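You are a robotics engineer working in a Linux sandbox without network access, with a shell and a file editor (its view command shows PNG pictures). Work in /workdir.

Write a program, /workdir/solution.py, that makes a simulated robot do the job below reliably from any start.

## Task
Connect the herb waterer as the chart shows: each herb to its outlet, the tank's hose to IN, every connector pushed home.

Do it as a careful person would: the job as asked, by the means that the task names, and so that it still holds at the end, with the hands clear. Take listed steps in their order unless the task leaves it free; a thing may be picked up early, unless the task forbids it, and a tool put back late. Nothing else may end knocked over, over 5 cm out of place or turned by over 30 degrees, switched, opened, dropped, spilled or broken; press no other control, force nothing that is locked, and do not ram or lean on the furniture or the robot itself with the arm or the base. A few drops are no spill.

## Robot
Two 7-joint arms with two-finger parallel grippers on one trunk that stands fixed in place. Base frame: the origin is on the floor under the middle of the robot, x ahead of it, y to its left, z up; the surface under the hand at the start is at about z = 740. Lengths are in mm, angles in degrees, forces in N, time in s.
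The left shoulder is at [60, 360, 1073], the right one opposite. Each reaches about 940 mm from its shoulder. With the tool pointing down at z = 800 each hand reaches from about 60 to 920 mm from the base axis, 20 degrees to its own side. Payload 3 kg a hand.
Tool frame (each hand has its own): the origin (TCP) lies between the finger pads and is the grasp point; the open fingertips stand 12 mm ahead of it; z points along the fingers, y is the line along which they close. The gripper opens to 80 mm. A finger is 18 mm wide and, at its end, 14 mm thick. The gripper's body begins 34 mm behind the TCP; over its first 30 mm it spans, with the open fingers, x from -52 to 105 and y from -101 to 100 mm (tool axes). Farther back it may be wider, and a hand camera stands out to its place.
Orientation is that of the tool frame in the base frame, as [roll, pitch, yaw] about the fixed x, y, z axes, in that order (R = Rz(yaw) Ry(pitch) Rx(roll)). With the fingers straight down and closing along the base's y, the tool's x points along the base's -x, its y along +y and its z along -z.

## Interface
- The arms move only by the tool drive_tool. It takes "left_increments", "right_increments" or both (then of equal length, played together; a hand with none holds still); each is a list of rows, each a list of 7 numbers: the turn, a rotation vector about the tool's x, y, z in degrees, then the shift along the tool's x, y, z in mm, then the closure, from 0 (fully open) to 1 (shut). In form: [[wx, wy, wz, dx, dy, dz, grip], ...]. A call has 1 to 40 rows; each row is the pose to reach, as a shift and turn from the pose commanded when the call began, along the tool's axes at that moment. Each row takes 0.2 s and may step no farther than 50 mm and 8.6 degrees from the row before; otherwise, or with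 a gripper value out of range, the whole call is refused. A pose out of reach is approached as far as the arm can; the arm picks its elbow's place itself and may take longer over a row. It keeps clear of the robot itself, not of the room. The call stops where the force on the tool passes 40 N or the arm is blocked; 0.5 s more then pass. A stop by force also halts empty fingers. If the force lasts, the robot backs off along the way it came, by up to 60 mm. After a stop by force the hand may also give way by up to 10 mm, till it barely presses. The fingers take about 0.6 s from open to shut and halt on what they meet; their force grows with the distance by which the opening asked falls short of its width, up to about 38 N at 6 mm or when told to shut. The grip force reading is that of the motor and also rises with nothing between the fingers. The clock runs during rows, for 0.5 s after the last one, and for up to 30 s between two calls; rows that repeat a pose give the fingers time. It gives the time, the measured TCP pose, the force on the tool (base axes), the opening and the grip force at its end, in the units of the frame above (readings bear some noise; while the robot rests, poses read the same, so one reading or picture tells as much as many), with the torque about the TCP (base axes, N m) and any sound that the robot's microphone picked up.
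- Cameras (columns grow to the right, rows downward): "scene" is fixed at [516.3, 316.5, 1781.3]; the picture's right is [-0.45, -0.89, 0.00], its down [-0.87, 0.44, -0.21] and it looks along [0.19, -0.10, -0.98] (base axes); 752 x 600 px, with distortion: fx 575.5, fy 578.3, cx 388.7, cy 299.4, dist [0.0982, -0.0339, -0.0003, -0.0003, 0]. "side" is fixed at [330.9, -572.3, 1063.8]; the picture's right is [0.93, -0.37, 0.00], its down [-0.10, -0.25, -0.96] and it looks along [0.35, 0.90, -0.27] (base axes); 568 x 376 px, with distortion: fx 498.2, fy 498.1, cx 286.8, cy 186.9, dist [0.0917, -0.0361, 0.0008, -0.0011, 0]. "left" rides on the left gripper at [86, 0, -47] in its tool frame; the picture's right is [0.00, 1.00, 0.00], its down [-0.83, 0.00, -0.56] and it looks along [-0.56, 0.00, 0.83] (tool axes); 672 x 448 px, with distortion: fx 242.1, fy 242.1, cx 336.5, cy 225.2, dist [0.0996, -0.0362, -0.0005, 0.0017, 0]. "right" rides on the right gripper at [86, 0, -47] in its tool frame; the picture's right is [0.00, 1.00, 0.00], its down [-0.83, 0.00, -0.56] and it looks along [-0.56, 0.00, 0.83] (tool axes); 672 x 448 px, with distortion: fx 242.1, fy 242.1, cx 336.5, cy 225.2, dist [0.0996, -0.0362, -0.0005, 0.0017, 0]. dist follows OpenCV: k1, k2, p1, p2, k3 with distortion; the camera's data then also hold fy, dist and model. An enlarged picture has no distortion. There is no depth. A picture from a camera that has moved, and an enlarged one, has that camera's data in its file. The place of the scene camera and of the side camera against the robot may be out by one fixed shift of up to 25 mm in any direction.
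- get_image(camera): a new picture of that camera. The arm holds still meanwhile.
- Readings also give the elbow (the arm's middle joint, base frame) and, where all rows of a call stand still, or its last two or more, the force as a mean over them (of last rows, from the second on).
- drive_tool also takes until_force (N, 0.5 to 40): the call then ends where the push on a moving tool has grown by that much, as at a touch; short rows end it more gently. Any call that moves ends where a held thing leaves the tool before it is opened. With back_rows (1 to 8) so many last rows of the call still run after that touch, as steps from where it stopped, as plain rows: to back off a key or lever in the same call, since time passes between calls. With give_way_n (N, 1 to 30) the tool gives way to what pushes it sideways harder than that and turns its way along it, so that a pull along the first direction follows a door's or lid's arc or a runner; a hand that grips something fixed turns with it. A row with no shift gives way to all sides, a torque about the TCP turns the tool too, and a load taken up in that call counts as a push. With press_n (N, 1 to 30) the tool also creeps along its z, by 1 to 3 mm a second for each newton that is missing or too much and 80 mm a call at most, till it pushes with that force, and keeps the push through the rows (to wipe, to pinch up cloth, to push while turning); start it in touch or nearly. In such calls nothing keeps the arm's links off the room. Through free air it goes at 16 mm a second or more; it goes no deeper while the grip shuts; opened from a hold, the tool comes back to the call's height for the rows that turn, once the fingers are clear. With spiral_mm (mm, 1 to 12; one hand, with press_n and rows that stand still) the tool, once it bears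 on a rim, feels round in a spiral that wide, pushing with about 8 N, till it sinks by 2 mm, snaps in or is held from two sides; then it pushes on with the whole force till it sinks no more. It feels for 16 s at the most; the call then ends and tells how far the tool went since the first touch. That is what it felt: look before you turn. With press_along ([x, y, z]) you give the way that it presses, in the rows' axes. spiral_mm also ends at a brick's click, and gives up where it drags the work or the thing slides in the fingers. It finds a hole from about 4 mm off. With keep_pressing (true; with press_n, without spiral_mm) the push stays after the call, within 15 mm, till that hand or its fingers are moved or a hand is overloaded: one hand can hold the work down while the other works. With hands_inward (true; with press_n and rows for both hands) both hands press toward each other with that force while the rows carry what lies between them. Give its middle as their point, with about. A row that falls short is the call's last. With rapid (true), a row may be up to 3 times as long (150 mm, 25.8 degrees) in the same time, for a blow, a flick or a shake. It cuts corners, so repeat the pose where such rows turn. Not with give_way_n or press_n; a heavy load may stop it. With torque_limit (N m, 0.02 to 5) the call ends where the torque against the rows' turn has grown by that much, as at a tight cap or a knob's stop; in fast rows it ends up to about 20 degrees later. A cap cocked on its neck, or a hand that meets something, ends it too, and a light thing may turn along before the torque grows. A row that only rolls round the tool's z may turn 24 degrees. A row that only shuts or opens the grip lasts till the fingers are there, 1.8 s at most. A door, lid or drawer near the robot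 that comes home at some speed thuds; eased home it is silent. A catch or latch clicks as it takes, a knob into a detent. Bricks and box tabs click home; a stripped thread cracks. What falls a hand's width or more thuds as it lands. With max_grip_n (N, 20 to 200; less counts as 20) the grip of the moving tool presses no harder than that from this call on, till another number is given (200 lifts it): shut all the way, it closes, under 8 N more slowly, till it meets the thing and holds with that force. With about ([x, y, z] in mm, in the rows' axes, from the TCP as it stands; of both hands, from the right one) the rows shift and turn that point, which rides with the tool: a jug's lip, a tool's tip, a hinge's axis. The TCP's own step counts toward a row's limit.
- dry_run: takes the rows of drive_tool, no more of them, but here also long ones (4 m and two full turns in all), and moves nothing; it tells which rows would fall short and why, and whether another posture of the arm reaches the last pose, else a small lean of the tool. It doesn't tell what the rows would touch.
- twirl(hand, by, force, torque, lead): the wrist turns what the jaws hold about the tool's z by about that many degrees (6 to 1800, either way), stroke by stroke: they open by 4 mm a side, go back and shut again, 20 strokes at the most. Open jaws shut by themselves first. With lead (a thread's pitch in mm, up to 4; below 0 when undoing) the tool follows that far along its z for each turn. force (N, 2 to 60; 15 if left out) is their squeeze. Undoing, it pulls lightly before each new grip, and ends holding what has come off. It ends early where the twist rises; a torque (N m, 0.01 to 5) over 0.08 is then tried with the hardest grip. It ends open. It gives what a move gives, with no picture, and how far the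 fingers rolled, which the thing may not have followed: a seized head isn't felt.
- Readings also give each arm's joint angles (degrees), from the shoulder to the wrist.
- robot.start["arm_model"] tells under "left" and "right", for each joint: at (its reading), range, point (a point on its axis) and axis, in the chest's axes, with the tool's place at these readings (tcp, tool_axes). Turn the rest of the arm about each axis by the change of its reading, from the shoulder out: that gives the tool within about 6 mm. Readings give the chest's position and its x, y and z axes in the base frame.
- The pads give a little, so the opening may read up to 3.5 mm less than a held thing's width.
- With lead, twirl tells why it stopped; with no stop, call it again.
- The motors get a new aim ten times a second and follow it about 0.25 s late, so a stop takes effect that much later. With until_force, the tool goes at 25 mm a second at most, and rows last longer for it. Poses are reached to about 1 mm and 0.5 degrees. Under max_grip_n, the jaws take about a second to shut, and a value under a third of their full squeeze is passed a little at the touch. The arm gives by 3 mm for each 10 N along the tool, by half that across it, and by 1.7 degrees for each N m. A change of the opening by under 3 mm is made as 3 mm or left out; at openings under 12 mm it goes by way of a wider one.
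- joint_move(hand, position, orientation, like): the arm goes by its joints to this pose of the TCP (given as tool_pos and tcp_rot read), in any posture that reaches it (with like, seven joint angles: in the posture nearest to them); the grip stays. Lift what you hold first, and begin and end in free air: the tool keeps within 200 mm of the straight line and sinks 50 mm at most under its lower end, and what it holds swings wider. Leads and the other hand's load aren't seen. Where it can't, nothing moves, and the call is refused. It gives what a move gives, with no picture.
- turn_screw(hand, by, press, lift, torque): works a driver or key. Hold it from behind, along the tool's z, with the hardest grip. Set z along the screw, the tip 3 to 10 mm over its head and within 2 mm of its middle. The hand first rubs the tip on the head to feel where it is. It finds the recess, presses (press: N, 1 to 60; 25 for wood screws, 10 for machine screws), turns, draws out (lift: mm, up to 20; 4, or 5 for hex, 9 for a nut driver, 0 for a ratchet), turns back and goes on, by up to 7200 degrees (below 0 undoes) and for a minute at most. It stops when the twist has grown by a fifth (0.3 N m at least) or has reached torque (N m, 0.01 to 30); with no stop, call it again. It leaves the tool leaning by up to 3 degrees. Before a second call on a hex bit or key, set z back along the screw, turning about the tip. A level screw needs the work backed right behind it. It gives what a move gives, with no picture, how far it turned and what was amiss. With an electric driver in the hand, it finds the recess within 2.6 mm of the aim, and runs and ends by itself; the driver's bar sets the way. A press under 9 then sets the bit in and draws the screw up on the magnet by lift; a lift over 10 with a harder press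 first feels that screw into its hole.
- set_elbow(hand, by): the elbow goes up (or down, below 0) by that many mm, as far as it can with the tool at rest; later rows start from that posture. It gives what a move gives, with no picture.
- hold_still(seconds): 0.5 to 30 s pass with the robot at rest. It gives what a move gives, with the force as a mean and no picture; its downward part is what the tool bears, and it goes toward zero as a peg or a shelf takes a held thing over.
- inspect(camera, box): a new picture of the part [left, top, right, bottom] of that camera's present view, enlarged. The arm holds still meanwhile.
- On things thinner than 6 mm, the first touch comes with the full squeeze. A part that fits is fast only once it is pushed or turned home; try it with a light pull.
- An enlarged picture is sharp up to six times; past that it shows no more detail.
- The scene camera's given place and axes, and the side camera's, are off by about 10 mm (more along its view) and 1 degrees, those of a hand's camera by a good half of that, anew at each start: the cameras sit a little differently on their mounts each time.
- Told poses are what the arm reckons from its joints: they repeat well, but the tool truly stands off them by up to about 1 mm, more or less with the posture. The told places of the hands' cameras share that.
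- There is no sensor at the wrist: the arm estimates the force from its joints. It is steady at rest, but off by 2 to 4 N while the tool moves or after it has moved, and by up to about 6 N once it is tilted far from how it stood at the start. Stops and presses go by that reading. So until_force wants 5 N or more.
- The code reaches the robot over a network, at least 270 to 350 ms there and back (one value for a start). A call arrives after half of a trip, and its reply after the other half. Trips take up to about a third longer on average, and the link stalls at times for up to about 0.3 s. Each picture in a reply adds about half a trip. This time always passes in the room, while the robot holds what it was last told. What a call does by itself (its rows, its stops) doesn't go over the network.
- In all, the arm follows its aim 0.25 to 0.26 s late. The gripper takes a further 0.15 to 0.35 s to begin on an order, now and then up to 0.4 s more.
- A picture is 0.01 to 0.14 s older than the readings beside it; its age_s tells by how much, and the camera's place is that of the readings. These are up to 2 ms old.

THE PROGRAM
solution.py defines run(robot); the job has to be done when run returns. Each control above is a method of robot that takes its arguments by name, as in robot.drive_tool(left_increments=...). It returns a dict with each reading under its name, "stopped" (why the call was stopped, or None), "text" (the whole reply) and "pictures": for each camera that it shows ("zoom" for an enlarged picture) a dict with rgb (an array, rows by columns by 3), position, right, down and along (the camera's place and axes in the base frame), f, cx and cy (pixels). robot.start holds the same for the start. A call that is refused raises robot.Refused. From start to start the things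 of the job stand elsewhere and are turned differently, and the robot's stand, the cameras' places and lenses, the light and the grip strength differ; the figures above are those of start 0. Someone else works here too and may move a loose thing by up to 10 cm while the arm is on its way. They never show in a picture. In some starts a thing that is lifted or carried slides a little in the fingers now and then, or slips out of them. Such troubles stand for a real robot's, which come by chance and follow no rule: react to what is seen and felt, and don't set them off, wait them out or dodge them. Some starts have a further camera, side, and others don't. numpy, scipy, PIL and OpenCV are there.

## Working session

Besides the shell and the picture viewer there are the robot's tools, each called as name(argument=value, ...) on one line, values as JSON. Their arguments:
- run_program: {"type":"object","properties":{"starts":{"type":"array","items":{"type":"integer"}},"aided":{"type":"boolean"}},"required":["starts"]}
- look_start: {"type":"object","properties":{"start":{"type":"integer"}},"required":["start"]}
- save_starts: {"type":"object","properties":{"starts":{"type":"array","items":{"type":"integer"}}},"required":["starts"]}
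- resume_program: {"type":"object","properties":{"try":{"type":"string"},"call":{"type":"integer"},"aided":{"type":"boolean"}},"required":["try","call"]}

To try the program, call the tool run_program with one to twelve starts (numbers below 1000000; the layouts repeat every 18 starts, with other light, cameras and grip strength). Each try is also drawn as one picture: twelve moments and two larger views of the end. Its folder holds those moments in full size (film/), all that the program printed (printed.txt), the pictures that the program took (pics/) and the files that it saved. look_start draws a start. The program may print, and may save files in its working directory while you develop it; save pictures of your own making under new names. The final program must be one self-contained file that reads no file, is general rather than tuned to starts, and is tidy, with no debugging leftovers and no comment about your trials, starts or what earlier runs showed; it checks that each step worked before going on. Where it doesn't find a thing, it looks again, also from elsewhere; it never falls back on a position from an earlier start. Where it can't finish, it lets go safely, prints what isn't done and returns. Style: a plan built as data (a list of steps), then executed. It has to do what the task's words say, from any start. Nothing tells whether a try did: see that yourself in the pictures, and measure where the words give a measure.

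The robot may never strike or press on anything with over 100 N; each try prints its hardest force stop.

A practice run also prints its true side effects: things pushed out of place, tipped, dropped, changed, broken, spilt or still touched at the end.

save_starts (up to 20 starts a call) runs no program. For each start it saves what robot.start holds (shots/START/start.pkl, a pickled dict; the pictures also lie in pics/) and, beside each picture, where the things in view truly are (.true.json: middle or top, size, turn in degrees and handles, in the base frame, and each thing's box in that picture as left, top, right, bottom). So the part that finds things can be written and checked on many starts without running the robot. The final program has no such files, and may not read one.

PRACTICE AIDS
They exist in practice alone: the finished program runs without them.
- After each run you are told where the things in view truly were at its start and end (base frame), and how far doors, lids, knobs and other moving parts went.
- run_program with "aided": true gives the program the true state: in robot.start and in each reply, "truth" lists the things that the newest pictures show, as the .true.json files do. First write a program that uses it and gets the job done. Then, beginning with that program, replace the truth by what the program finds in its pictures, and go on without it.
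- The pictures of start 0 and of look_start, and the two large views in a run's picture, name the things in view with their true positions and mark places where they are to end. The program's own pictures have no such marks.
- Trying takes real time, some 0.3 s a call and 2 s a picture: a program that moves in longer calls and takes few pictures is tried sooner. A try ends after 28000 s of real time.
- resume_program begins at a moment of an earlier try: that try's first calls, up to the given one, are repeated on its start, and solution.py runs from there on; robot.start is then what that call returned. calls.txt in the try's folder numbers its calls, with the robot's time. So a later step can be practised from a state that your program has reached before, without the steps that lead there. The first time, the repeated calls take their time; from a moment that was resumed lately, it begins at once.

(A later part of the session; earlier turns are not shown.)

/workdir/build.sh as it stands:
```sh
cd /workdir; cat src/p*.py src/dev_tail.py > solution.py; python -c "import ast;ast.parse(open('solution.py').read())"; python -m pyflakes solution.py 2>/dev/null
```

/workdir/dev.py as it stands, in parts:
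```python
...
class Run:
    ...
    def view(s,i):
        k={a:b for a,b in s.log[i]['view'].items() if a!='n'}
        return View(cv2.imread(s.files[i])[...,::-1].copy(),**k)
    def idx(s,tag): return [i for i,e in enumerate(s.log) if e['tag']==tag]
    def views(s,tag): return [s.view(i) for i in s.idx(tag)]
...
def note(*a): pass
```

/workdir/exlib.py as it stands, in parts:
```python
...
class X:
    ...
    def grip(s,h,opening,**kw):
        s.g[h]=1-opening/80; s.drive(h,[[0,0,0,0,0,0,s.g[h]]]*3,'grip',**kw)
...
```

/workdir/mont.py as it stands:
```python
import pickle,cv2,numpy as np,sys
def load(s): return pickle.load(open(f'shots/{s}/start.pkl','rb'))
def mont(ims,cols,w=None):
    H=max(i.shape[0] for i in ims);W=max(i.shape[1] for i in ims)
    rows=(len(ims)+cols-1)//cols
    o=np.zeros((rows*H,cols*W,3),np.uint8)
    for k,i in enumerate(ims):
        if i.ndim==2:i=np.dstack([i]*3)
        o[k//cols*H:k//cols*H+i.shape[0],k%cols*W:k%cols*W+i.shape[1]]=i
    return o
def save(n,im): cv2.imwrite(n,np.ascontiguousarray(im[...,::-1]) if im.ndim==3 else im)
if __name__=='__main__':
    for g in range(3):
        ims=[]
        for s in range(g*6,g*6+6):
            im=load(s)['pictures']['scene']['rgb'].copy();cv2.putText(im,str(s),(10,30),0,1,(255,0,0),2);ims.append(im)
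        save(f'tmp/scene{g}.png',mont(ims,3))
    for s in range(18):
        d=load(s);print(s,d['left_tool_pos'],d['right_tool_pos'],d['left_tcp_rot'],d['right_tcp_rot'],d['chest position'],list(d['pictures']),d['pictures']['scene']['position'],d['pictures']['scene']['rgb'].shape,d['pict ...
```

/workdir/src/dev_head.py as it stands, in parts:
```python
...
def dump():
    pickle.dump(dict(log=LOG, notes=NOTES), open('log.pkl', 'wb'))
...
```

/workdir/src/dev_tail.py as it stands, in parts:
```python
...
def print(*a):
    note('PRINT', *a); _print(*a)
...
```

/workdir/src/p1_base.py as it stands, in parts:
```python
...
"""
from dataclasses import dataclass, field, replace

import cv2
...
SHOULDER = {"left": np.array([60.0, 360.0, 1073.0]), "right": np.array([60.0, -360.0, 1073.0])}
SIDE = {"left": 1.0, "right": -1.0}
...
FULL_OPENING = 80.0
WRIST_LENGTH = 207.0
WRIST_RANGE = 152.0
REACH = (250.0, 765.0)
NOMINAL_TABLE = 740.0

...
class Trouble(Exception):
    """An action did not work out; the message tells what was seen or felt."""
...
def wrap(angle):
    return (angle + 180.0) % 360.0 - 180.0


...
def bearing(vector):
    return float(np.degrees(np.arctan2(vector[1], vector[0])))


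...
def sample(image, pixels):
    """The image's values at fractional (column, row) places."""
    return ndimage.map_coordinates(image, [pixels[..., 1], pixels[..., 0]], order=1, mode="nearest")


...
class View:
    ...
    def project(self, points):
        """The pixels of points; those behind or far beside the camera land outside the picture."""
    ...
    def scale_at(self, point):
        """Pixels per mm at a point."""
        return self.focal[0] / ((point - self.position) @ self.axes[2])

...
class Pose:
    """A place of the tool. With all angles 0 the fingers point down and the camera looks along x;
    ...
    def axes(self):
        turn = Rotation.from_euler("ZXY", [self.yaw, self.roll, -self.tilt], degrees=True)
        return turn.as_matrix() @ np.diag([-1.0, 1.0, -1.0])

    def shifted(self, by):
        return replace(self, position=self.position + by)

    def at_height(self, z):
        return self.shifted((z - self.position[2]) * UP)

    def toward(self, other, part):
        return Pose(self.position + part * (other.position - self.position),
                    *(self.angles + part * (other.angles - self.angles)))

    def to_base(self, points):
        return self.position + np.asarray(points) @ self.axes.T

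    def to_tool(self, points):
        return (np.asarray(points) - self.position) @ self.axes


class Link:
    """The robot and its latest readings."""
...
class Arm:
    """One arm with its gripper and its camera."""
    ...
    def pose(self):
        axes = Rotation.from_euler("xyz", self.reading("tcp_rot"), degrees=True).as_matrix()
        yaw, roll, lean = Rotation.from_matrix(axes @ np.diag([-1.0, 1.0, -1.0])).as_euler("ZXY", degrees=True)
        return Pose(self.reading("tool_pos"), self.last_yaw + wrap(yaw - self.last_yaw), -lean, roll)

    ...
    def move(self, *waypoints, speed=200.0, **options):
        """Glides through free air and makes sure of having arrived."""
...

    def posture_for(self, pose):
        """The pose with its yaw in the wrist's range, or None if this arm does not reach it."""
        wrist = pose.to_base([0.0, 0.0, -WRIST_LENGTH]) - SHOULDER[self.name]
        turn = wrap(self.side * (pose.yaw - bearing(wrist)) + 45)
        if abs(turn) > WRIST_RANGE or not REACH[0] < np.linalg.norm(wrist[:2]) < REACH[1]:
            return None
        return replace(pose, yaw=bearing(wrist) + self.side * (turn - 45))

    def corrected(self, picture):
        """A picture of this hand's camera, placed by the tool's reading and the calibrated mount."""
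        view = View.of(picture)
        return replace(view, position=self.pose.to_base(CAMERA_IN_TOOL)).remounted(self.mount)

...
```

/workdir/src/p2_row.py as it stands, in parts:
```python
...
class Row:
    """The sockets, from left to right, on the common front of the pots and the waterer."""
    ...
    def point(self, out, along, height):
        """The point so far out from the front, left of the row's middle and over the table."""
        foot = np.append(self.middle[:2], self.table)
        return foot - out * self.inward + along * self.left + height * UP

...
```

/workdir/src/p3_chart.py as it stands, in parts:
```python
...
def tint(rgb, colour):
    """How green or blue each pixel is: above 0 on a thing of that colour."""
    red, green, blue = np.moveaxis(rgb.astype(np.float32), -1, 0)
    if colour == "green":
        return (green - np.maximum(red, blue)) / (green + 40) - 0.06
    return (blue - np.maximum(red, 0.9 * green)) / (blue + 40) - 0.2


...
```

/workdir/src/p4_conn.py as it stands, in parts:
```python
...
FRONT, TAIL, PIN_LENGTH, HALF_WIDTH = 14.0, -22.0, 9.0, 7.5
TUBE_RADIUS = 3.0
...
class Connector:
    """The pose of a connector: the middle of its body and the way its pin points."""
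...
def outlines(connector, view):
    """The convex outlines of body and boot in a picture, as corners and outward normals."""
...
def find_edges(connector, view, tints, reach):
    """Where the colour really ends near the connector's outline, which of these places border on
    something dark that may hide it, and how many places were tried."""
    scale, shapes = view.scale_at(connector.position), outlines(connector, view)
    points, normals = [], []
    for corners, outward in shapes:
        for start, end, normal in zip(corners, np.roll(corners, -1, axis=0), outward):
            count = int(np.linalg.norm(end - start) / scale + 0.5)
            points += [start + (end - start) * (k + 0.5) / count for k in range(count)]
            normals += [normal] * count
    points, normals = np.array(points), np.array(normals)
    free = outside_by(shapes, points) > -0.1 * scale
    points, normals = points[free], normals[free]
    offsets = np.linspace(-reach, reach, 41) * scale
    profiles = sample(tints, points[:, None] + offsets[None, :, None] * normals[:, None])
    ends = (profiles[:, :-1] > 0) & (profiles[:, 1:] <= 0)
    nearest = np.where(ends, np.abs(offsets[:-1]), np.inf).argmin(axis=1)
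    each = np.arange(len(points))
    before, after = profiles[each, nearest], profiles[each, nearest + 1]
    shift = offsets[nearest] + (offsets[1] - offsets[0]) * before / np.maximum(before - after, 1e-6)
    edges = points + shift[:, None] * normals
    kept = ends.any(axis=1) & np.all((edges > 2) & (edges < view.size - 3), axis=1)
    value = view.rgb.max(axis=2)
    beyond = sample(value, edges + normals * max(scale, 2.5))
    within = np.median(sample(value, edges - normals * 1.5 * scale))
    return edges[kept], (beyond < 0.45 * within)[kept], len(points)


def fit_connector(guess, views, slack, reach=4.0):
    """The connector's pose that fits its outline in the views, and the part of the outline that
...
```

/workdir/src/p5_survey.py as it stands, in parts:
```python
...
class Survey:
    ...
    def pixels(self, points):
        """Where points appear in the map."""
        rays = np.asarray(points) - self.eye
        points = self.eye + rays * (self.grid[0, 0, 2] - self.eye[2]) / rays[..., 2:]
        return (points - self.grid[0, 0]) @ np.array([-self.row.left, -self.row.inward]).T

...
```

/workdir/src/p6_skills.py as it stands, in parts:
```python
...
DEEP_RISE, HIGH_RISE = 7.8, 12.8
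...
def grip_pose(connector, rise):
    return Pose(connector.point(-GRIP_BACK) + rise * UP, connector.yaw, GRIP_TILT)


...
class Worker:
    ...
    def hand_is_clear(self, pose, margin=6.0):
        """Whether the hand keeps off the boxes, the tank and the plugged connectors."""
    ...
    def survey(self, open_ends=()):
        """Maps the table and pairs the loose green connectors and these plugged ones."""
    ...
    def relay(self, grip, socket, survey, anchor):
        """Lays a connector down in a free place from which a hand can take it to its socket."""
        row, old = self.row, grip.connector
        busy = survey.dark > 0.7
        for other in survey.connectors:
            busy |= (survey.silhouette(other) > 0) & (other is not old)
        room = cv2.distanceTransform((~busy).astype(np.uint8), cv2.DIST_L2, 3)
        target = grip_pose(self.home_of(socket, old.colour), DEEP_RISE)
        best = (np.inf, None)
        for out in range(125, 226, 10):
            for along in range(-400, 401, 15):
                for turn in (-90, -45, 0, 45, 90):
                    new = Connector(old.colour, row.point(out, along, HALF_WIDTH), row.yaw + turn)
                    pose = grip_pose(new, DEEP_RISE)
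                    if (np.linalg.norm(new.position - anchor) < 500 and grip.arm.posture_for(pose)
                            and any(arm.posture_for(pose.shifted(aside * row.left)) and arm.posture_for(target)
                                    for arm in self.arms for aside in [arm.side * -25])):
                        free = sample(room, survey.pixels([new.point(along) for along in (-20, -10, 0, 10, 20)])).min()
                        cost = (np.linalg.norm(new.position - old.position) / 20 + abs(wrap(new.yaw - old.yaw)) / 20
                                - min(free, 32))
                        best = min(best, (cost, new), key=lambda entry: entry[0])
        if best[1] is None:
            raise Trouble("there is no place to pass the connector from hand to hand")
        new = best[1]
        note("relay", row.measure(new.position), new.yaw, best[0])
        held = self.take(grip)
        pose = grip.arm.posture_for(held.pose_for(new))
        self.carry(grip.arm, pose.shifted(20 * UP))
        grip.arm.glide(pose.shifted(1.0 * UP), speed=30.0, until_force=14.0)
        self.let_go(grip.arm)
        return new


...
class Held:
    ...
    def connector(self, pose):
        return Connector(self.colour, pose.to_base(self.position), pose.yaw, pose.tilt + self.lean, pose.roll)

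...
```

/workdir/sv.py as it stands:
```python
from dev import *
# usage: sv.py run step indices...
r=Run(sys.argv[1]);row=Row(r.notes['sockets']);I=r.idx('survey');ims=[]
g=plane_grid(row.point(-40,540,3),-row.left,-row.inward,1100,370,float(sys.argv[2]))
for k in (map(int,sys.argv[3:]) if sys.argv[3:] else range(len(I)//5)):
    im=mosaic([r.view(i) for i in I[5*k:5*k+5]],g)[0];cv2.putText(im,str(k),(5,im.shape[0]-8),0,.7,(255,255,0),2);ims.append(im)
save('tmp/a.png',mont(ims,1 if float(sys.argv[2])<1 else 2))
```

View /workdir/runs/009_start0/film.png

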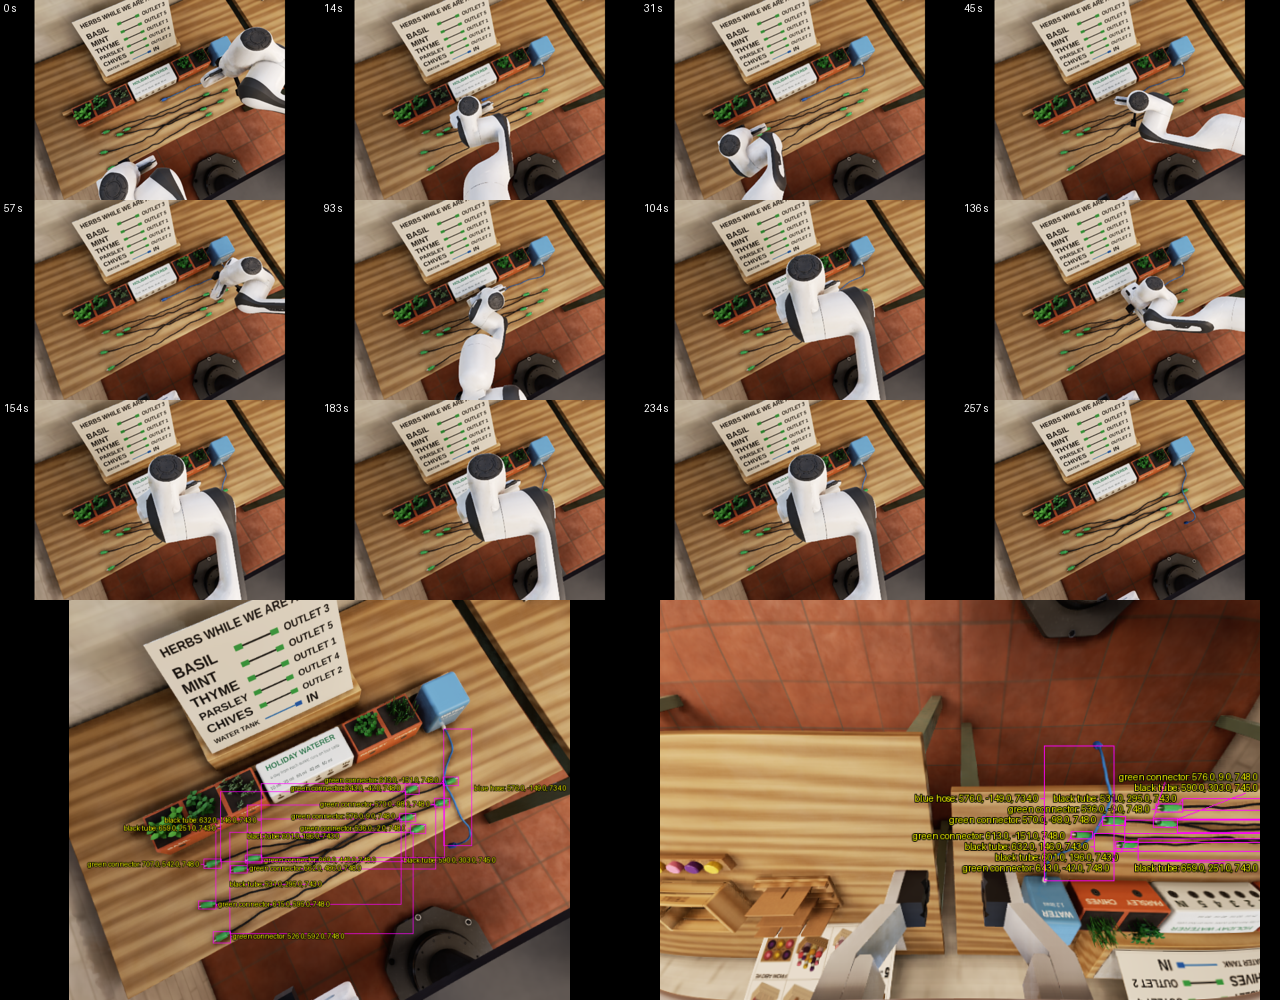

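```bash
cd /workdir; cat > ex.py <<'EOF'
import pickle
def run(robot):
    link=Link(robot); arms=[Arm(link,n) for n in SIDE]
    for a in arms: a.move(a.pose.at_height(max(a.pose.position[2],950)),Pose(np.array([350.,a.side*430,1080])))
    rng=np.random.default_rng(0); out=[]
    def dist(a,p):
        w=p.to_base([0,0,-207.])-SHOULDER[a.name]; h=w@p.axes[:,2]; return np.hypot(np.sqrt(w@w-h*h)-88,h), a.side*(p.yaw-bearing(w))
    n=0
    while n<330:
        a=arms[n%2]; kind=(n//2)%3
        p=Pose(np.array([rng.uniform(300,790),rng.uniform(-450,680),755. if kind else 787.]),0. if kind==0 else a.side*rng.uniform(-150,140),20.)
        d,t=dist(a,p)
        if kind<2 and not (685<d<725 and -170<t<100): continue
        if kind==2 and not (d<680 and 105<t<150): continue
        s=a.pose; rows=[]
        way=[s.toward(p.at_height(910),.5),p.at_height(910),p.at_height(830),p]
        for q in way:
            rows.append([*map(float,Rotation.from_matrix(s.axes.T@q.axes).as_rotvec(degrees=True)),*map(float,s.to_tool(q.position)),0.])
        r=robot.dry_run(**{a.name+'_increments':rows})
        out.append((a.name,kind,vars(p),d,t,{k:v for k,v in r.items() if k!='pictures'})); n+=1
    pickle.dump(out,open('dry.pkl','wb'))
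EOF
cat src/p1_base.py ex.py > solution.py
```

```text
(no output)
```

run_program(starts=[0], aided=true)

```text
start 0: the program ran to its end; ended at 115 s after 332 calls; force stops 0; side effects: none; picture: runs/010_start0/film.png
truly, at the start (base frame, mm): black tube middle [531.0, 295.0, 743.0]; green connector middle [526.0, 592.0, 748.0], turned 169.0 degrees; green connector middle [536.0, -2.0, 748.0], turned 177.0 degrees; black tube middle [590.0, 303.0, 745.0]; green connector middle [615.0, 595.0, 748.0], turned -1.0 degrees; green connector middle [576.0, 9.0, 748.0], turned -158.0 degrees; black tube middle [601.0, 196.0, 743.0]; green connector middle [662.0, 485.0, 748.0], turned 122.0 degrees; green connector middle [571.0, -98.0, 748.0], turned 154.0 degrees; black tube middle [641.0, 144.0, 743.0]; green connector middle [668.0, 439.0, 748.0], turned 160.0 degrees; green connector middle [614.0, -152.0, 748.0], turned 170.0 degrees; black tube middle [673.0, 249.0, 743.0]; green connector middle [707.0, 544.0, 748.0], turned 153.0 degrees; green connector middle [642.0, -46.0, 748.0], turned 163.0 degrees; blue hose middle [717.0, -43.0, 745.0]
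truly, at the end (base frame, mm): black tube middle [531.0, 295.0, 743.0]; green connector middle [526.0, 592.0, 748.0], turned 169.0 degrees; green connector middle [536.0, -2.0, 748.0], turned 177.0 degrees; black tube middle [590.0, 303.0, 745.0]; green connector middle [615.0, 595.0, 748.0], turned -1.0 degrees; green connector middle [576.0, 9.0, 748.0], turned -158.0 degrees; black tube middle [601.0, 196.0, 743.0]; green connector middle [662.0, 485.0, 748.0], turned 122.0 degrees; green connector middle [571.0, -98.0, 748.0], turned 154.0 degrees; black tube middle [641.0, 144.0, 743.0]; green connector middle [668.0, 439.0, 748.0], turned 160.0 degrees; green connector middle [614.0, -152.0, 748.0], turned 170.0 degrees; black tube middle [673.0, 249.0, 743.0]; green connector middle [707.0, 544.0, 748.0], turned 153.0 degrees; green connector middle [642.0, -46.0, 748.0], turned 163.0 degrees; blue hose middle [717.0, -43.0, 745.0]
```

```bash
cd /workdir; python - <<'EOF'
import pickle,numpy as np
o=pickle.load(open('runs/010_start0/dry.pkl','rb'))
print(o[0][5].keys())
seen=set()
for e in o:
    t=e[5]['text']; k=''.join(c for c in t if not c.isdigit())[:90]
    if k not in seen and len(seen)<8: seen.add(k); print(round(e[3]),round(e[4]),t[:400],'\n')
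EOF
```

```text
dict_keys(['stopped', 'text', 'every row is in reach', 'truth'])
698 44 every row is in reach 

725 45 left hand would fall short: row 4 (row 4: the arm is stretched; short by 22.0 mm and 0.0 degrees; no clear posture reaches the last pose from here) 

719 71 right hand would fall short: row 2, 3, 4 (row 2: the arm would meet the other arm; short by 101.0 mm and 2.0 degrees; another posture of the arm reaches the last pose) 

705 -10 left hand would fall short: row 2 (row 2: the arm would meet the other arm; short by 15.0 mm and 1.0 degrees; another posture of the arm reaches the last pose) 

698 63 left hand would fall short: row 2, 3, 4 (row 2: the arm would meet the other arm; short by 25.0 mm and 1.0 degrees; another posture of the arm reaches the last pose) 

706 74 left hand would fall short: row 2, 3 (row 2: the arm would meet the other arm; short by 86.0 mm and 2.0 degrees; another posture of the arm reaches the last pose) 

723 37 right hand would fall short: row 4 (row 4: the arm is stretched; short by 10.0 mm and 0.0 degrees; no clear posture reaches the last pose from here) 
```

```bash
cd /workdir; python - <<'EOF'
import pickle,numpy as np,re
o=pickle.load(open('runs/010_start0/dry.pkl','rb'))
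def code(e):
    t=e[5]['text']
    if t.startswith('every'): return 'ok'
    m=re.search(r'row ([\d, ]+) \(row \d: ([^;]*); short by ([\d.]+) mm and ([\d.]+)',t); 
    return f"{m[2].split()[-1]}{m[1].replace(', ','')}:{float(m[3]):.0f}/{float(m[4]):.0f}" if m else t[:60]
for kind in (0,1):
    print(kind,' '.join(f"{e[3]:.0f}:{code(e)}" for e in sorted(o,key=lambda e:e[3]) if e[1]==kind and 'other arm' not in e[5]['text']))
print(2,' '.join(f"{e[4]:.0f}({e[3]:.0f}):{code(e)}" for e in sorted(o,key=lambda e:e[4]) if e[1]==2 and 'other arm' not in e[5]['text']))
print('other',[(e[0][0],*np.round(e[2]['position'][:2]).astype(int).tolist(),round(e[2]['yaw']),code(e)) for e in o if 'other arm' in e[5]['text']])
EOF
```

```text
0 686:ok 686:ok 688:ok 688:ok 688:ok 689:ok 689:ok 691:ok 692:ok 693:ok 693:ok 693:ok 694:ok 694:ok 695:ok 696:ok 696:ok 696:ok 697:ok 697:ok 697:ok 697:ok 697:ok 698:ok 698:ok 699:ok 699:ok 700:ok 701:ok 701:ok 702:ok 702:ok 702:ok 702:ok 703:ok 704:ok 705:ok 705:ok 705:ok 705:ok 705:ok 706:ok 707:ok 707:ok 707:ok 708:ok 709:ok 709:ok 710:ok 713:ok 713:ok 714:ok 715:ok 716:ok 716:ok 717:ok 717:ok 717:ok 718:ok 718:ok 718:ok 719:ok 719:ok 720:ok 720:ok 721:ok 721:ok 721:ok 722:ok 723:stretched4:11/0 723:stretched4:11/0 724:stretched4:22/0 725:stretched4:22/0 725:stretched4:32/0
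1 686:ok 686:ok 686:ok 686:ok 687:ok 687:ok 687:ok 687:ok 688:ok 688:ok 688:ok 689:ok 689:ok 690:ok 690:ok 691:ok 691:ok 691:ok 691:ok 693:ok 694:ok 695:ok 695:ok 696:ok 696:ok 696:ok 696:ok 697:ok 697:ok 698:ok 698:ok 698:ok 698:ok 698:ok 699:ok 700:ok 700:ok 700:ok 701:ok 701:ok 701:ok 701:ok 702:ok 702:ok 702:ok 702:ok 703:ok 704:ok 704:ok 705:ok 705:ok 705:ok 705:ok 706:ok 706:ok 706:ok 707:ok 707:ok 708:ok 708:ok 708:ok 709:ok 709:ok 711:ok 712:ok 713:ok 713:ok 713:ok 714:ok 714:ok 715:ok 715:ok 715:ok 716:ok 716:ok 716:ok 716:ok 717:ok 717:ok 718:ok 718:ok 719:ok 719:ok 719:ok 719:ok 719:ok 720:ok 720:ok 721:ok 722:ok 722:ok 722:stretched4:10/0 722:stretched4:10/0 723:stretched4:10/0 724:stretched4:19/0
2 106(476):ok 106(423):ok 106(584):ok 107(325):ok 107(672):ok 108(420):ok 108(590):ok 108(340):ok 108(531):ok 108(630):ok 108(541):ok 109(273):ok 109(432):ok 109(563):ok 109(318):ok 110(297):ok 111(680):ok 111(322):ok 111(650):ok 111(545):ok 112(382):ok 112(507):ok 112(584):ok 112(549):ok 112(598):ok 112(572):ok 112(496):ok 114(503):ok 115(619):ok 115(395):ok 115(364):ok 116(605):ok 116(558):ok 117(571):ok 117(657):ok 117(565):ok 117(365):ok 117(448):ok 118(439):ok 118(526):ok 118(593):ok 119(507):ok 120(447):ok 120(446):ok 120(680):ok 120(575):ok 120(613):ok 121(435):ok 121(235):ok 121(621):ok 122(264):ok 123(545):ok 124(509):ok 124(579):ok 125(574):ok 125(556):ok 126(546):ok 126(332):ok 128(542):ok 128(618):ok 129(640):ok 129(227):ok 130(599):ok 131(583):ok 131(445):ok 131(573):ok 131(628):ok 132(674):ok 133(299):ok 133(238):ok 134(594):ok 134(334):ok 134(675):ok 134(460):ok 135(313):ok 135(574):ok 135(293):ok 135(656):ok 135(490):ok 135(485):ok 136(473):ok 136(256):ok 138(509):ok 139(597):ok 139(590):ok 139(607):ok 140(563):ok 140(603):ok 140(532):ok 142(558):ok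 143(679):ok 143(648):ok 143(455):ok 144(264):ok 145(400):ok 145(483):ok 146(536):ok 147(519):ok 147(380):ok 147(362):ok 147(504):ok 148(600):ok 148(384):ok 148(591):ok 148(472):ok 149(455):ok 149(434):ok 150(443):ok
other [('r', 419, 377, -3, 'arm234:101/2'), ('r', 420, 370, 0, 'arm234:90/2'), ('r', 436, 348, 0, 'arm234:68/2'), ('l', 431, -394, -73, 'arm2:15/1'), ('r', 463, 323, -21, 'arm234:61/2'), ('l', 488, -329, 0, 'arm234:25/1'), ('l', 353, -395, 0, 'arm23:86/2'), ('r', 331, 409, 0, 'arm234:39/1'), ('r', 435, 375, 0, 'arm234:96/2'), ('l', 493, -316, 0, 'arm34:80/0'), ('l', 462, -349, 7, 'arm234:74/2'), ('r', 373, 359, -11, 'arm234:83/2'), ('r', 346, 415, 0, 'arm234:94/2'), ('l', 387, -392, 0, 'arm234:108/2'), ('l', 373, -385, -16, 'arm234:81/2'), ('l', 382, -387, 0, 'arm234:103/2'), ('l', 347, -368, -141, 'arm2:20/3'), ('l', 475, -322, 0, 'arm234:29/1'), ('r', 491, 344, 0, 'arm234:34/1'), ('l', 310, -423, -124, 'arm234:85/12'), ('r', 355, 286, -52, 'arm234:49/4'), ('r', 336, 380, 0, 'arm234:9/0'), ('l', 402, -382, 0, 'arm234:101/2'), ('r', 400, 390, 0, 'arm234:109/2'), ('l', 379, -379, 0, 'arm234:93/2'), ('l', 376, -405, 0, 'arm234:120/3'), ('r', 462, 352, 0, 'arm234:68/2'), ('l', 346, -367, 20, 'arm23:57/2'), ('l', 357, -419, -79, 'arm234:78/8'), ('r', 342, 280, -67, 'arm234:56/5'), ('l', 414, -374, 0, 'arm234:95/2'), ('r', 402, 411, 80, 'arm234:60/6'), ('r', 463, 363, 0, 'arm234:78/2'), ('r', 492, 331, -4, 'arm234:26/1'), ('r', 385, 369, 0, 'arm234:82/2'), ('r', 426, 380, 0, 'arm234:102/2'), ('l', 488, -342, 0, 'arm234:39/1'), ('l', 313, -405, 0, 'arm234:34/1'), ('l', 333, -398, 0, 'arm234:27/1'), ('l', 414, -372, 0, 'arm234:92/2'), ('r', 359, 406, 0, 'arm234:108/2'), ('l', 393, -366, 0, 'arm234:84/2'), ('l', 323, -413, -2, 'arm234:39/1'), ('l', 444, -371, 0, 'arm234:92/2'),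 ('r', 406, 354, 0, 'arm234:73/2'), ('l', 323, -422, 0, 'arm234:52/1'), ('r', 402, 408, 34, 'arm234:95/4'), ('r', 336, 382, 0, 'arm234:10/0'), ('r', 428, 387, 0, 'arm234:109/2'), ('r', 414, 386, 19, 'arm234:86/3'), ('l', 434, -344, 0, 'arm234:66/1'), ('l', 365, -399, 0, 'arm234:106/2'), ('r', 416, 376, 0, 'arm234:96/2')]
```

```bash
cd /workdir; python - <<'EOF'
s=open('/workdir/src/p1_base.py').read()
a=s.index('    def posture_for('); b=s.index('    def corrected(')
s=s[:a]+'''    def posture_for(self, pose):
        """The pose with its yaw in the wrist's range, or None if this arm does not reach it."""
        wrist = pose.to_base([0.0, 0.0, -WRIST_LENGTH]) - SHOULDER[self.name]
        lengthwise = wrist @ pose.axes[:, 2]
        stretch = np.hypot(np.sqrt(wrist @ wrist - lengthwise ** 2) - WRIST_OFFSET, lengthwise)
        turn = wrap(self.side * (pose.yaw - bearing(wrist)) - WRIST_MIDDLE)
        if abs(turn) > WRIST_RANGE or stretch > LONGEST_STRETCH or self.side * pose.position[1] < -FARTHEST_ACROSS:
            return None
        return replace(pose, yaw=bearing(wrist) + self.side * (turn + WRIST_MIDDLE))

'''+s[b:]
s=s.replace('''WRIST_LENGTH = 207.0
WRIST_RANGE = 152.0
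REACH = (250.0, 765.0)
''','''WRIST_LENGTH, WRIST_OFFSET = 207.0, 88.0
WRIST_MIDDLE, WRIST_RANGE = -32.0, 168.0
LONGEST_STRETCH, FARTHEST_ACROSS = 710.0, 260.0
''')
open('/workdir/src/p1_base.py','w').write(s)
EOF
cat >> dev.py <<'EOF'
def draw_fit(c,v,size=70,px=400,extra=()):
    s=v.scale_at(c.position); m=v.project(c.position); k=px/(size*s)
    M=np.array([[-k,0,px/2+k*m[0]],[0,-k,px/2+k*m[1]]])
    im=cv2.warpAffine(v.rgb,M,(px,px),flags=cv2.INTER_CUBIC)
    for cc,col in [(c,(255,0,255))]+[(e,(255,255,0)) for e in extra]:
        for corners,_ in outlines(cc,v):
            cv2.polylines(im,[np.round(16*(corners@M[:,:2].T+M[:,2])).astype(np.int32)],True,col,1,cv2.LINE_AA,4)
    return im
def groups(r,tag):
    I=r.idx(tag); G=[]
    for i in I:
        if G and G[-1][-1]==i-1 and not (tag=='survey' and len(G[-1])==5): G[-1].append(i)
        else: G.append([i])
    return G
EOF
cat > t1.py <<'EOF'
exec(open('/workdir/dev.py').read())
r=Run('009_start0'); row=Row(r.notes['sockets'])
vs=r.views('take')
g=Connector('blue',row.point(135.1,-56.3,7.5),98)
c,a=fit_connector(g,vs,[4,4,2,8,6,10],5.0); print(vars(c),a)
ims=[draw_fit(c,v) for v in vs]+[cv2.resize(np.clip(128+tint(draw_fit(c,v),'blue')*300,0,255).astype(np.uint8),None,fx=1,fy=1) for v in vs]
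save('tmp/a.png',mont(ims,4))
EOF
python t1.py
```

```text
{'colour': 'blue', 'position': array([645. , 182.8, 746.1]), 'yaw': np.float64(99.04306630514398), 'pitch': np.float64(10.915875859338081), 'roll': np.float64(14.613993539458523)} 0.8128342245989305
```

View /workdir/tmp/a.png

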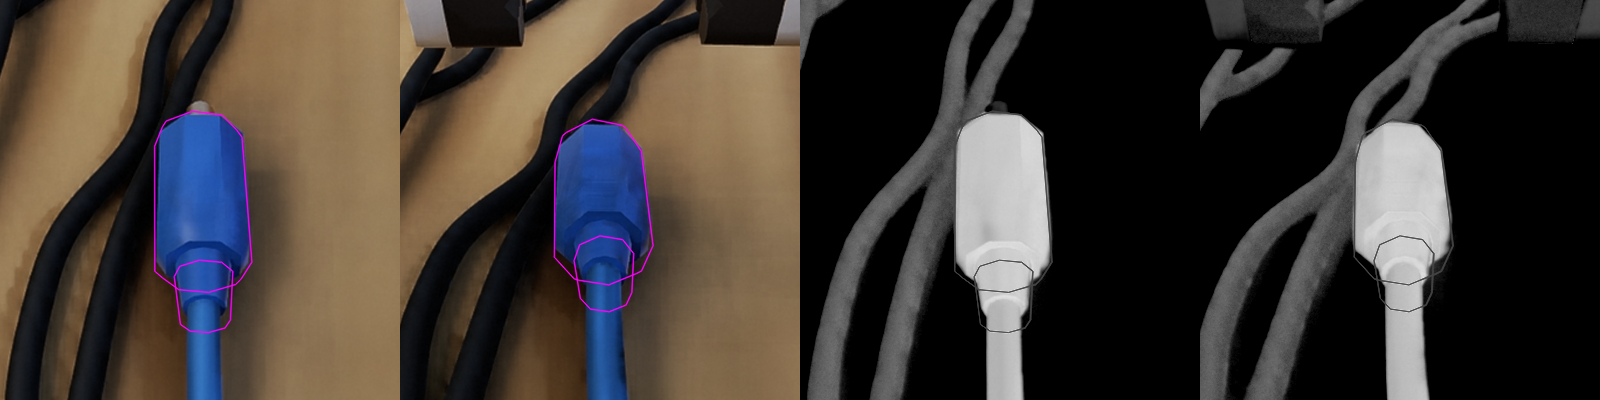

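```bash
cd /workdir; python - <<'EOF'
s=open('/workdir/src/p4_conn.py').read()
s=s.replace('''    kept = ends.any(axis=1) & np.all((edges > 2) & (edges < view.size - 3), axis=1)
''','''    kept = ends.any(axis=1) & np.all((edges > 2) & (edges < view.size - 3), axis=1)
    if connector.colour == "blue":
        hose = view.project([connector.point(TAIL - back) for back in range(0, 12)])
        kept &= np.linalg.norm(edges[:, None] - hose, axis=2).min(axis=1) > (TUBE_RADIUS + 2.5) * scale
''')
open('/workdir/src/p4_conn.py','w').write(s)
s=open('/workdir/src/p6_skills.py').read()
a=s.index("        best = (np.inf, None)\n"); b=s.index('        note("relay"')
s=s[:a]+'''        places = []
        for out, along, turn in product(range(120, 201, 10), range(-400, 401, 10), (0, -20, 20, -45, 45)):
            new = Connector(old.colour, row.point(out, along, HALF_WIDTH), old.yaw + turn)
            free = sample(room, survey.pixels([new.point(ahead) for ahead in (-10, 0, 10, 20)])).min()
            places.append((np.linalg.norm(new.position - old.position) / 5 + abs(turn) / 5 - min(free, 28), new))
        for _, new in sorted(places, key=lambda place: place[0]):
            pose = grip_pose(new, DEEP_RISE)
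            if (np.linalg.norm(new.position - anchor) < max(np.linalg.norm(old.position - anchor), 520.0)
                    and grip.arm.posture_for(pose) and self.hand_is_clear(pose, 12.0)
                    and any(arm.posture_for(target) and arm.posture_for(pose.shifted(-30 * arm.side * row.left))
                            for arm in self.arms)):
                break
        else:
            raise Trouble("there is no place to pass the connector from hand to hand")
'''+s[b:]
s=s.replace("new.yaw, best[0])","new.yaw)")
open('/workdir/src/p6_skills.py','w').write(s)
s=open('/workdir/src/p1_base.py').read()
s=s.replace("from dataclasses import dataclass, field, replace\n","from dataclasses import dataclass, replace\nfrom itertools import product\n")
open('/workdir/src/p1_base.py','w').write(s)
EOF
python t1.py; sh build.sh; sed -n 48,53p runs/009_start0/calls.txt | cut -c1-150
```

```text
{'colour': 'blue', 'position': array([645. , 181.7, 748.1]), 'yaw': np.float64(98.27660928954334), 'pitch': np.float64(1.031099371081603), 'roll': np.float64(10.251007308345423)} 0.7964071856287425
48 80.5 s inspect
49 81.0 s inspect
50 81.5 s inspect
51 93.4 s drive_tool
52 96.0 s drive_tool
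53 99.0 s drive_tool
```

run_program(starts=[0], aided=true)

```text
start 0: the program ran to its end; ended at 760 s after 335 calls; force stops 0; side effects: none; picture: runs/011_start0/film.png
truly, at the start (base frame, mm): black tube middle [531.0, 295.0, 743.0]; green connector middle [526.0, 592.0, 748.0], turned 169.0 degrees; green connector middle [536.0, -2.0, 748.0], turned 177.0 degrees; black tube middle [590.0, 303.0, 745.0]; green connector middle [615.0, 595.0, 748.0], turned -1.0 degrees; green connector middle [576.0, 9.0, 748.0], turned -158.0 degrees; black tube middle [601.0, 196.0, 743.0]; green connector middle [662.0, 485.0, 748.0], turned 122.0 degrees; green connector middle [571.0, -98.0, 748.0], turned 154.0 degrees; black tube middle [641.0, 144.0, 743.0]; green connector middle [668.0, 439.0, 748.0], turned 160.0 degrees; green connector middle [614.0, -152.0, 748.0], turned 170.0 degrees; black tube middle [673.0, 249.0, 743.0]; green connector middle [707.0, 544.0, 748.0], turned 153.0 degrees; green connector middle [642.0, -46.0, 748.0], turned 163.0 degrees; blue hose middle [717.0, -43.0, 745.0]
truly, at the end (base frame, mm): black tube middle [524.0, 294.0, 743.0]; green connector middle [526.0, 591.0, 748.0], turned -179.0 degrees; green connector middle [502.0, 0.0, 748.0], turned 169.0 degrees; black tube middle [596.0, 209.0, 747.0]; green connector middle [762.0, 446.0, 748.0], turned -51.0 degrees; green connector middle [484.0, -60.0, 736.0], turned 170.0 degrees; black tube middle [587.0, 184.0, 749.0]; green connector middle [762.0, 384.0, 779.0], turned 3.0 degrees; green connector middle [487.0, -89.0, 734.0], turned -100.0 degrees; black tube middle [634.0, 144.0, 743.0]; green connector middle [669.0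, 438.0, 748.0], turned 170.0 degrees; green connector middle [614.0, -151.0, 748.0], turned 175.0 degrees; black tube middle [659.0, 250.0, 743.0]; green connector middle [707.0, 541.0, 748.0], turned 172.0 degrees; green connector middle [641.0, -44.0, 748.0], turned -176.0 degrees; blue hose middle [685.0, -55.0, 751.0]
pot 3 to outlet 1 (from the left): the connector does not sit in its socket
pot 3 to outlet 1 (from the left): the connector is not where it was seen
pot 3 to outlet 1 (from the left): the connector is not where it was seen
Not done: pot 3 to outlet 1 (from the left) did not work
```

```bash
cd /workdir; cat runs/011_start0/events.txt | cut -c1-360 | sed 's/ (from the left)//'; python sv.py 011_start0 1.45 1 2 3 4 5 6 7 8
```

```text
[50 p28 t79] move the tank's hose to IN 8 [ 54.7 -52.7   7.5] 87 [90, 90, 90, 90, 90] 11
[51 p28 t92] rake [ 39.5 -58.7  19.5] left
[61 p33 t104] move the tank's hose to IN 8 [133.9 -55.7   7.5] 98 [90, 90, 90, 90, 90] 11
[61 p33 t104] grip left 12.80
[65 p35 t122] close blue [644.3 180.5 749.2] 97.72 0.49 8.71 0.79
[68 p35 t128] gripped left [135.5 -61.9  21.8] [97.3 20.1 -0.2] F[-2.   0.3  1. ] o13.8
[71 p36 t136] held [ 1.   0.8 -0.1] -0.08 -2.52 0.10 0.80
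[72 p37 t136] sockets [(3, array([ 0.2, -0.1])), (4, array([ 0.1, -0.1])), (5, array([ 0. , -0.1])), (6, array([ 0.1, -0. ])), (7, array([ 0. , -0.1])), (9, array([-0.2,  0.2]))]
[85 p37 t158] push [(-8.1, 2.8), (-6.2, 1.5), (-4.5, 2.6), (-3.5, 5.6), (-1.6, 7.8), (-0.3, 9.8), (0.2, 15.7), (0.7, 19.4), (0.9, 23.0), (1.6, 27.7)] [-27.7   1.4   3.7]
[86 p37 t160] unloaded left [  22.9 -138.    52. ] [ 0.2 21.9 -0.2] F[-2.6 -2.1 -0.6] o13.8
[91 p39 t166] seated [17.2 -0.3 -0.6] -0.08 4.35 0.77
[98 p44 t172] move pot 3 to outlet 1 2 [163.4 358.7   7.5] 74 [90, 90, 90, 90, 90] 10
[98 p44 t172] grip left 7.80
[102 p46 t188] close green [615.8 596.  747.9] 73.13 0.81 -18.60 0.91
[106 p46 t196] gripped left [166.4 354.2  14.9] [73.1 20.2 -0.4] F[-0.2 -0.5  0.3] o14.2
[109 p47 t203] held [-0.9  0.9  1.1] 0.81 -0.24 -0.19 0.89
[110 p48 t203] sockets [(1, array([0.1, 0.1])), (3, array([-0.5,  0. ])), (4, array([-0.3,  0. ])), (5, array([0.1, 0. ]))]
[118 p48 t217] push [(-9.4, 13.1), (-7.3, 14.0), (-6.9, 17.8), (-5.0, 21.8), (-5.0, 28.0)] [-28.   -5.4   3.7]
[119 p48 t219] unloaded left [ 30.  145.2  45. ] [-0.1 19.5  0.6] F[-8.9 -5.4 -3. ] o14.2
[125 p50 t227] seated [10.8 -0.1  0.4] 7.07 -0.01 0.07
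[125 p50 t227] PRINT pot 3 to outlet 1: the connector does not sit in its socket
[134 p55 t237] move pot 3 to outlet 1 2 [117.2 248.8   7.5] 72 [90, 47, 47, 90, 90] 10
[134 p55 t237] grip left 7.80
[138 p57 t253] close green [661.8 486.2 748.6] 71.39 0.52 5.18 0.93
[142 p57 t261] gripped left [120.9 244.4  16.1] [71.3 20.  -0.3] F[-1.5 -0.6  0.4] o14.2
[145 p58 t267] held [-0.1  0.8  0.2] 1.43 -1.77 0.12 0.89
[146 p59 t267] sockets [(1, array([-0.2,  0.2])), (3, array([-0.4, -0. ])), (4, array([-0.2, -0. ])), (5, array([0.2, 0. ]))]
[156 p59 t285] push [(-8.2, 2.3), (-5.7, 2.0), (-4.2, 3.2), (-3.5, 7.1), (-2.9, 12.3), (-1.8, 17.6), (-1.3, 22.6), (-0.7, 27.4)] [-27.4  -4.    3.3]
[157 p59 t287] unloaded left [ 23.3 147.7  48.2] [ 0.3 22.   0.1] F[-0.5 -3.1 -1.2] o14.2
[162 p61 t293] seated [17.5  0.2  1.9] 2.02 10.75 0.81
[169 p66 t299] move pot 3 to outlet 1 3 [ 202.8 -333.8    7.5] 275 [61, 65, 90, 90, 61] 9
[171 p66 t318] rake [ 187.8 -327.8   19.5] right
[181 p71 t331] move pot 3 to outlet 1 3 [ 235.2 -333.6    7.5] 263 [41, 90, 73, 90, 41] 9
[183 p71 t349] rake [ 219.  -327.6   19.5] right
[194 p76 t364] move pot 3 to outlet 1 3 [ 276.4 -328.8    7.5] 242 [40, 65, 90, 90, 40] 9
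[196 p76 t382] rake [ 258.  -323.6   19.5] right
[206 p81 t396] move pot 3 to outlet 1 3 [ 288.9 -314.8    7.5] 84 [20, 39, 90, 90, 20] 9
[208 p81 t415] rake [ 274.  -320.6   19.5] right
[218 p86 t429] move pot 3 to outlet 1 3 [ 289.  -314.6    7.5] 85 [60, 90, 68, 90, 60] 9
[220 p86 t448] rake [ 273.9 -320.5   19.5] right
[230 p91 t462] move pot 3 to outlet 1 3 [ 289.7 -318.     7.5] 77 [63, 90, 68, 90, 63] 9
[232 p91 t481] rake [ 275.6 -323.9   19.5] right
[242 p96 t494] move pot 3 to outlet 1 3 [ 293.2 -302.     7.5] 118 [27, 90, 49, 90, 27] 9
[244 p96 t514] rake [ 274.9 -307.1   19.5] right
[254 p101 t527] move pot 3 to outlet 1 3 [ 294.1 -290.     7.5] 244 [10, 48, 90, 90, 10] 9
[256 p101 t547] rake [ 276.1 -284.9   19.5] right
[266 p106 t561] move pot 3 to outlet 1 3 [ 294.3 -289.6    7.5] 243 [12, 52, 90, 90, 12] 9
[268 p106 t580] rake [ 276.2 -284.6   19.5] right
[278 p111 t594] move pot 3 to outlet 1 3 [ 293.7 -288.6    7.5] 243 [5, 51, 90, 90, 5] 9
[280 p111 t612] rake [ 275.7 -283.6   19.5] right
[290 p116 t626] move pot 3 to outlet 1 3 [ 292.7 -300.5    7.5] 116 [51, 51, 90, 90, 57] 9
[290 p116 t626] grip left 12.80
[294 p118 t648] close green [490.4 -69.3 745.7] 86.78 14.19 -37.75 0.24
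[294 p118 t648] PRINT pot 3 to outlet 1: the connector is not where it was seen
[303 p123 t664] move pot 3 to outlet 1 3 [ 289.3 -314.1    7.5] 86 [6, 43, 90, 90, 6] 9
[305 p123 t682] rake [ 274.2 -320.    19.5] right
[315 p128 t696] move pot 3 to outlet 1 3 [ 290.2 -314.7    7.5] 86 [27, 90, 50, 90, 27] 9
[317 p128 t715] rake [ 275.1 -320.6   19.5] right
[327 p133 t729] move pot 3 to outlet 1 3 [ 290.7 -306.2    7.5] 100 [46, 58, 90, 90] 8
[327 p133 t729] relay [ 200.  -310.     7.5] 80
[332 p135 t750] close green [489.6 -74.2 742.4] 95.18 17.15 -26.00 0.35
[332 p135 t750] PRINT pot 3 to outlet 1: the connector is not where it was seen
[334 p135 t755] PRINT Not done: pot 3 to outlet 1 did not work
```

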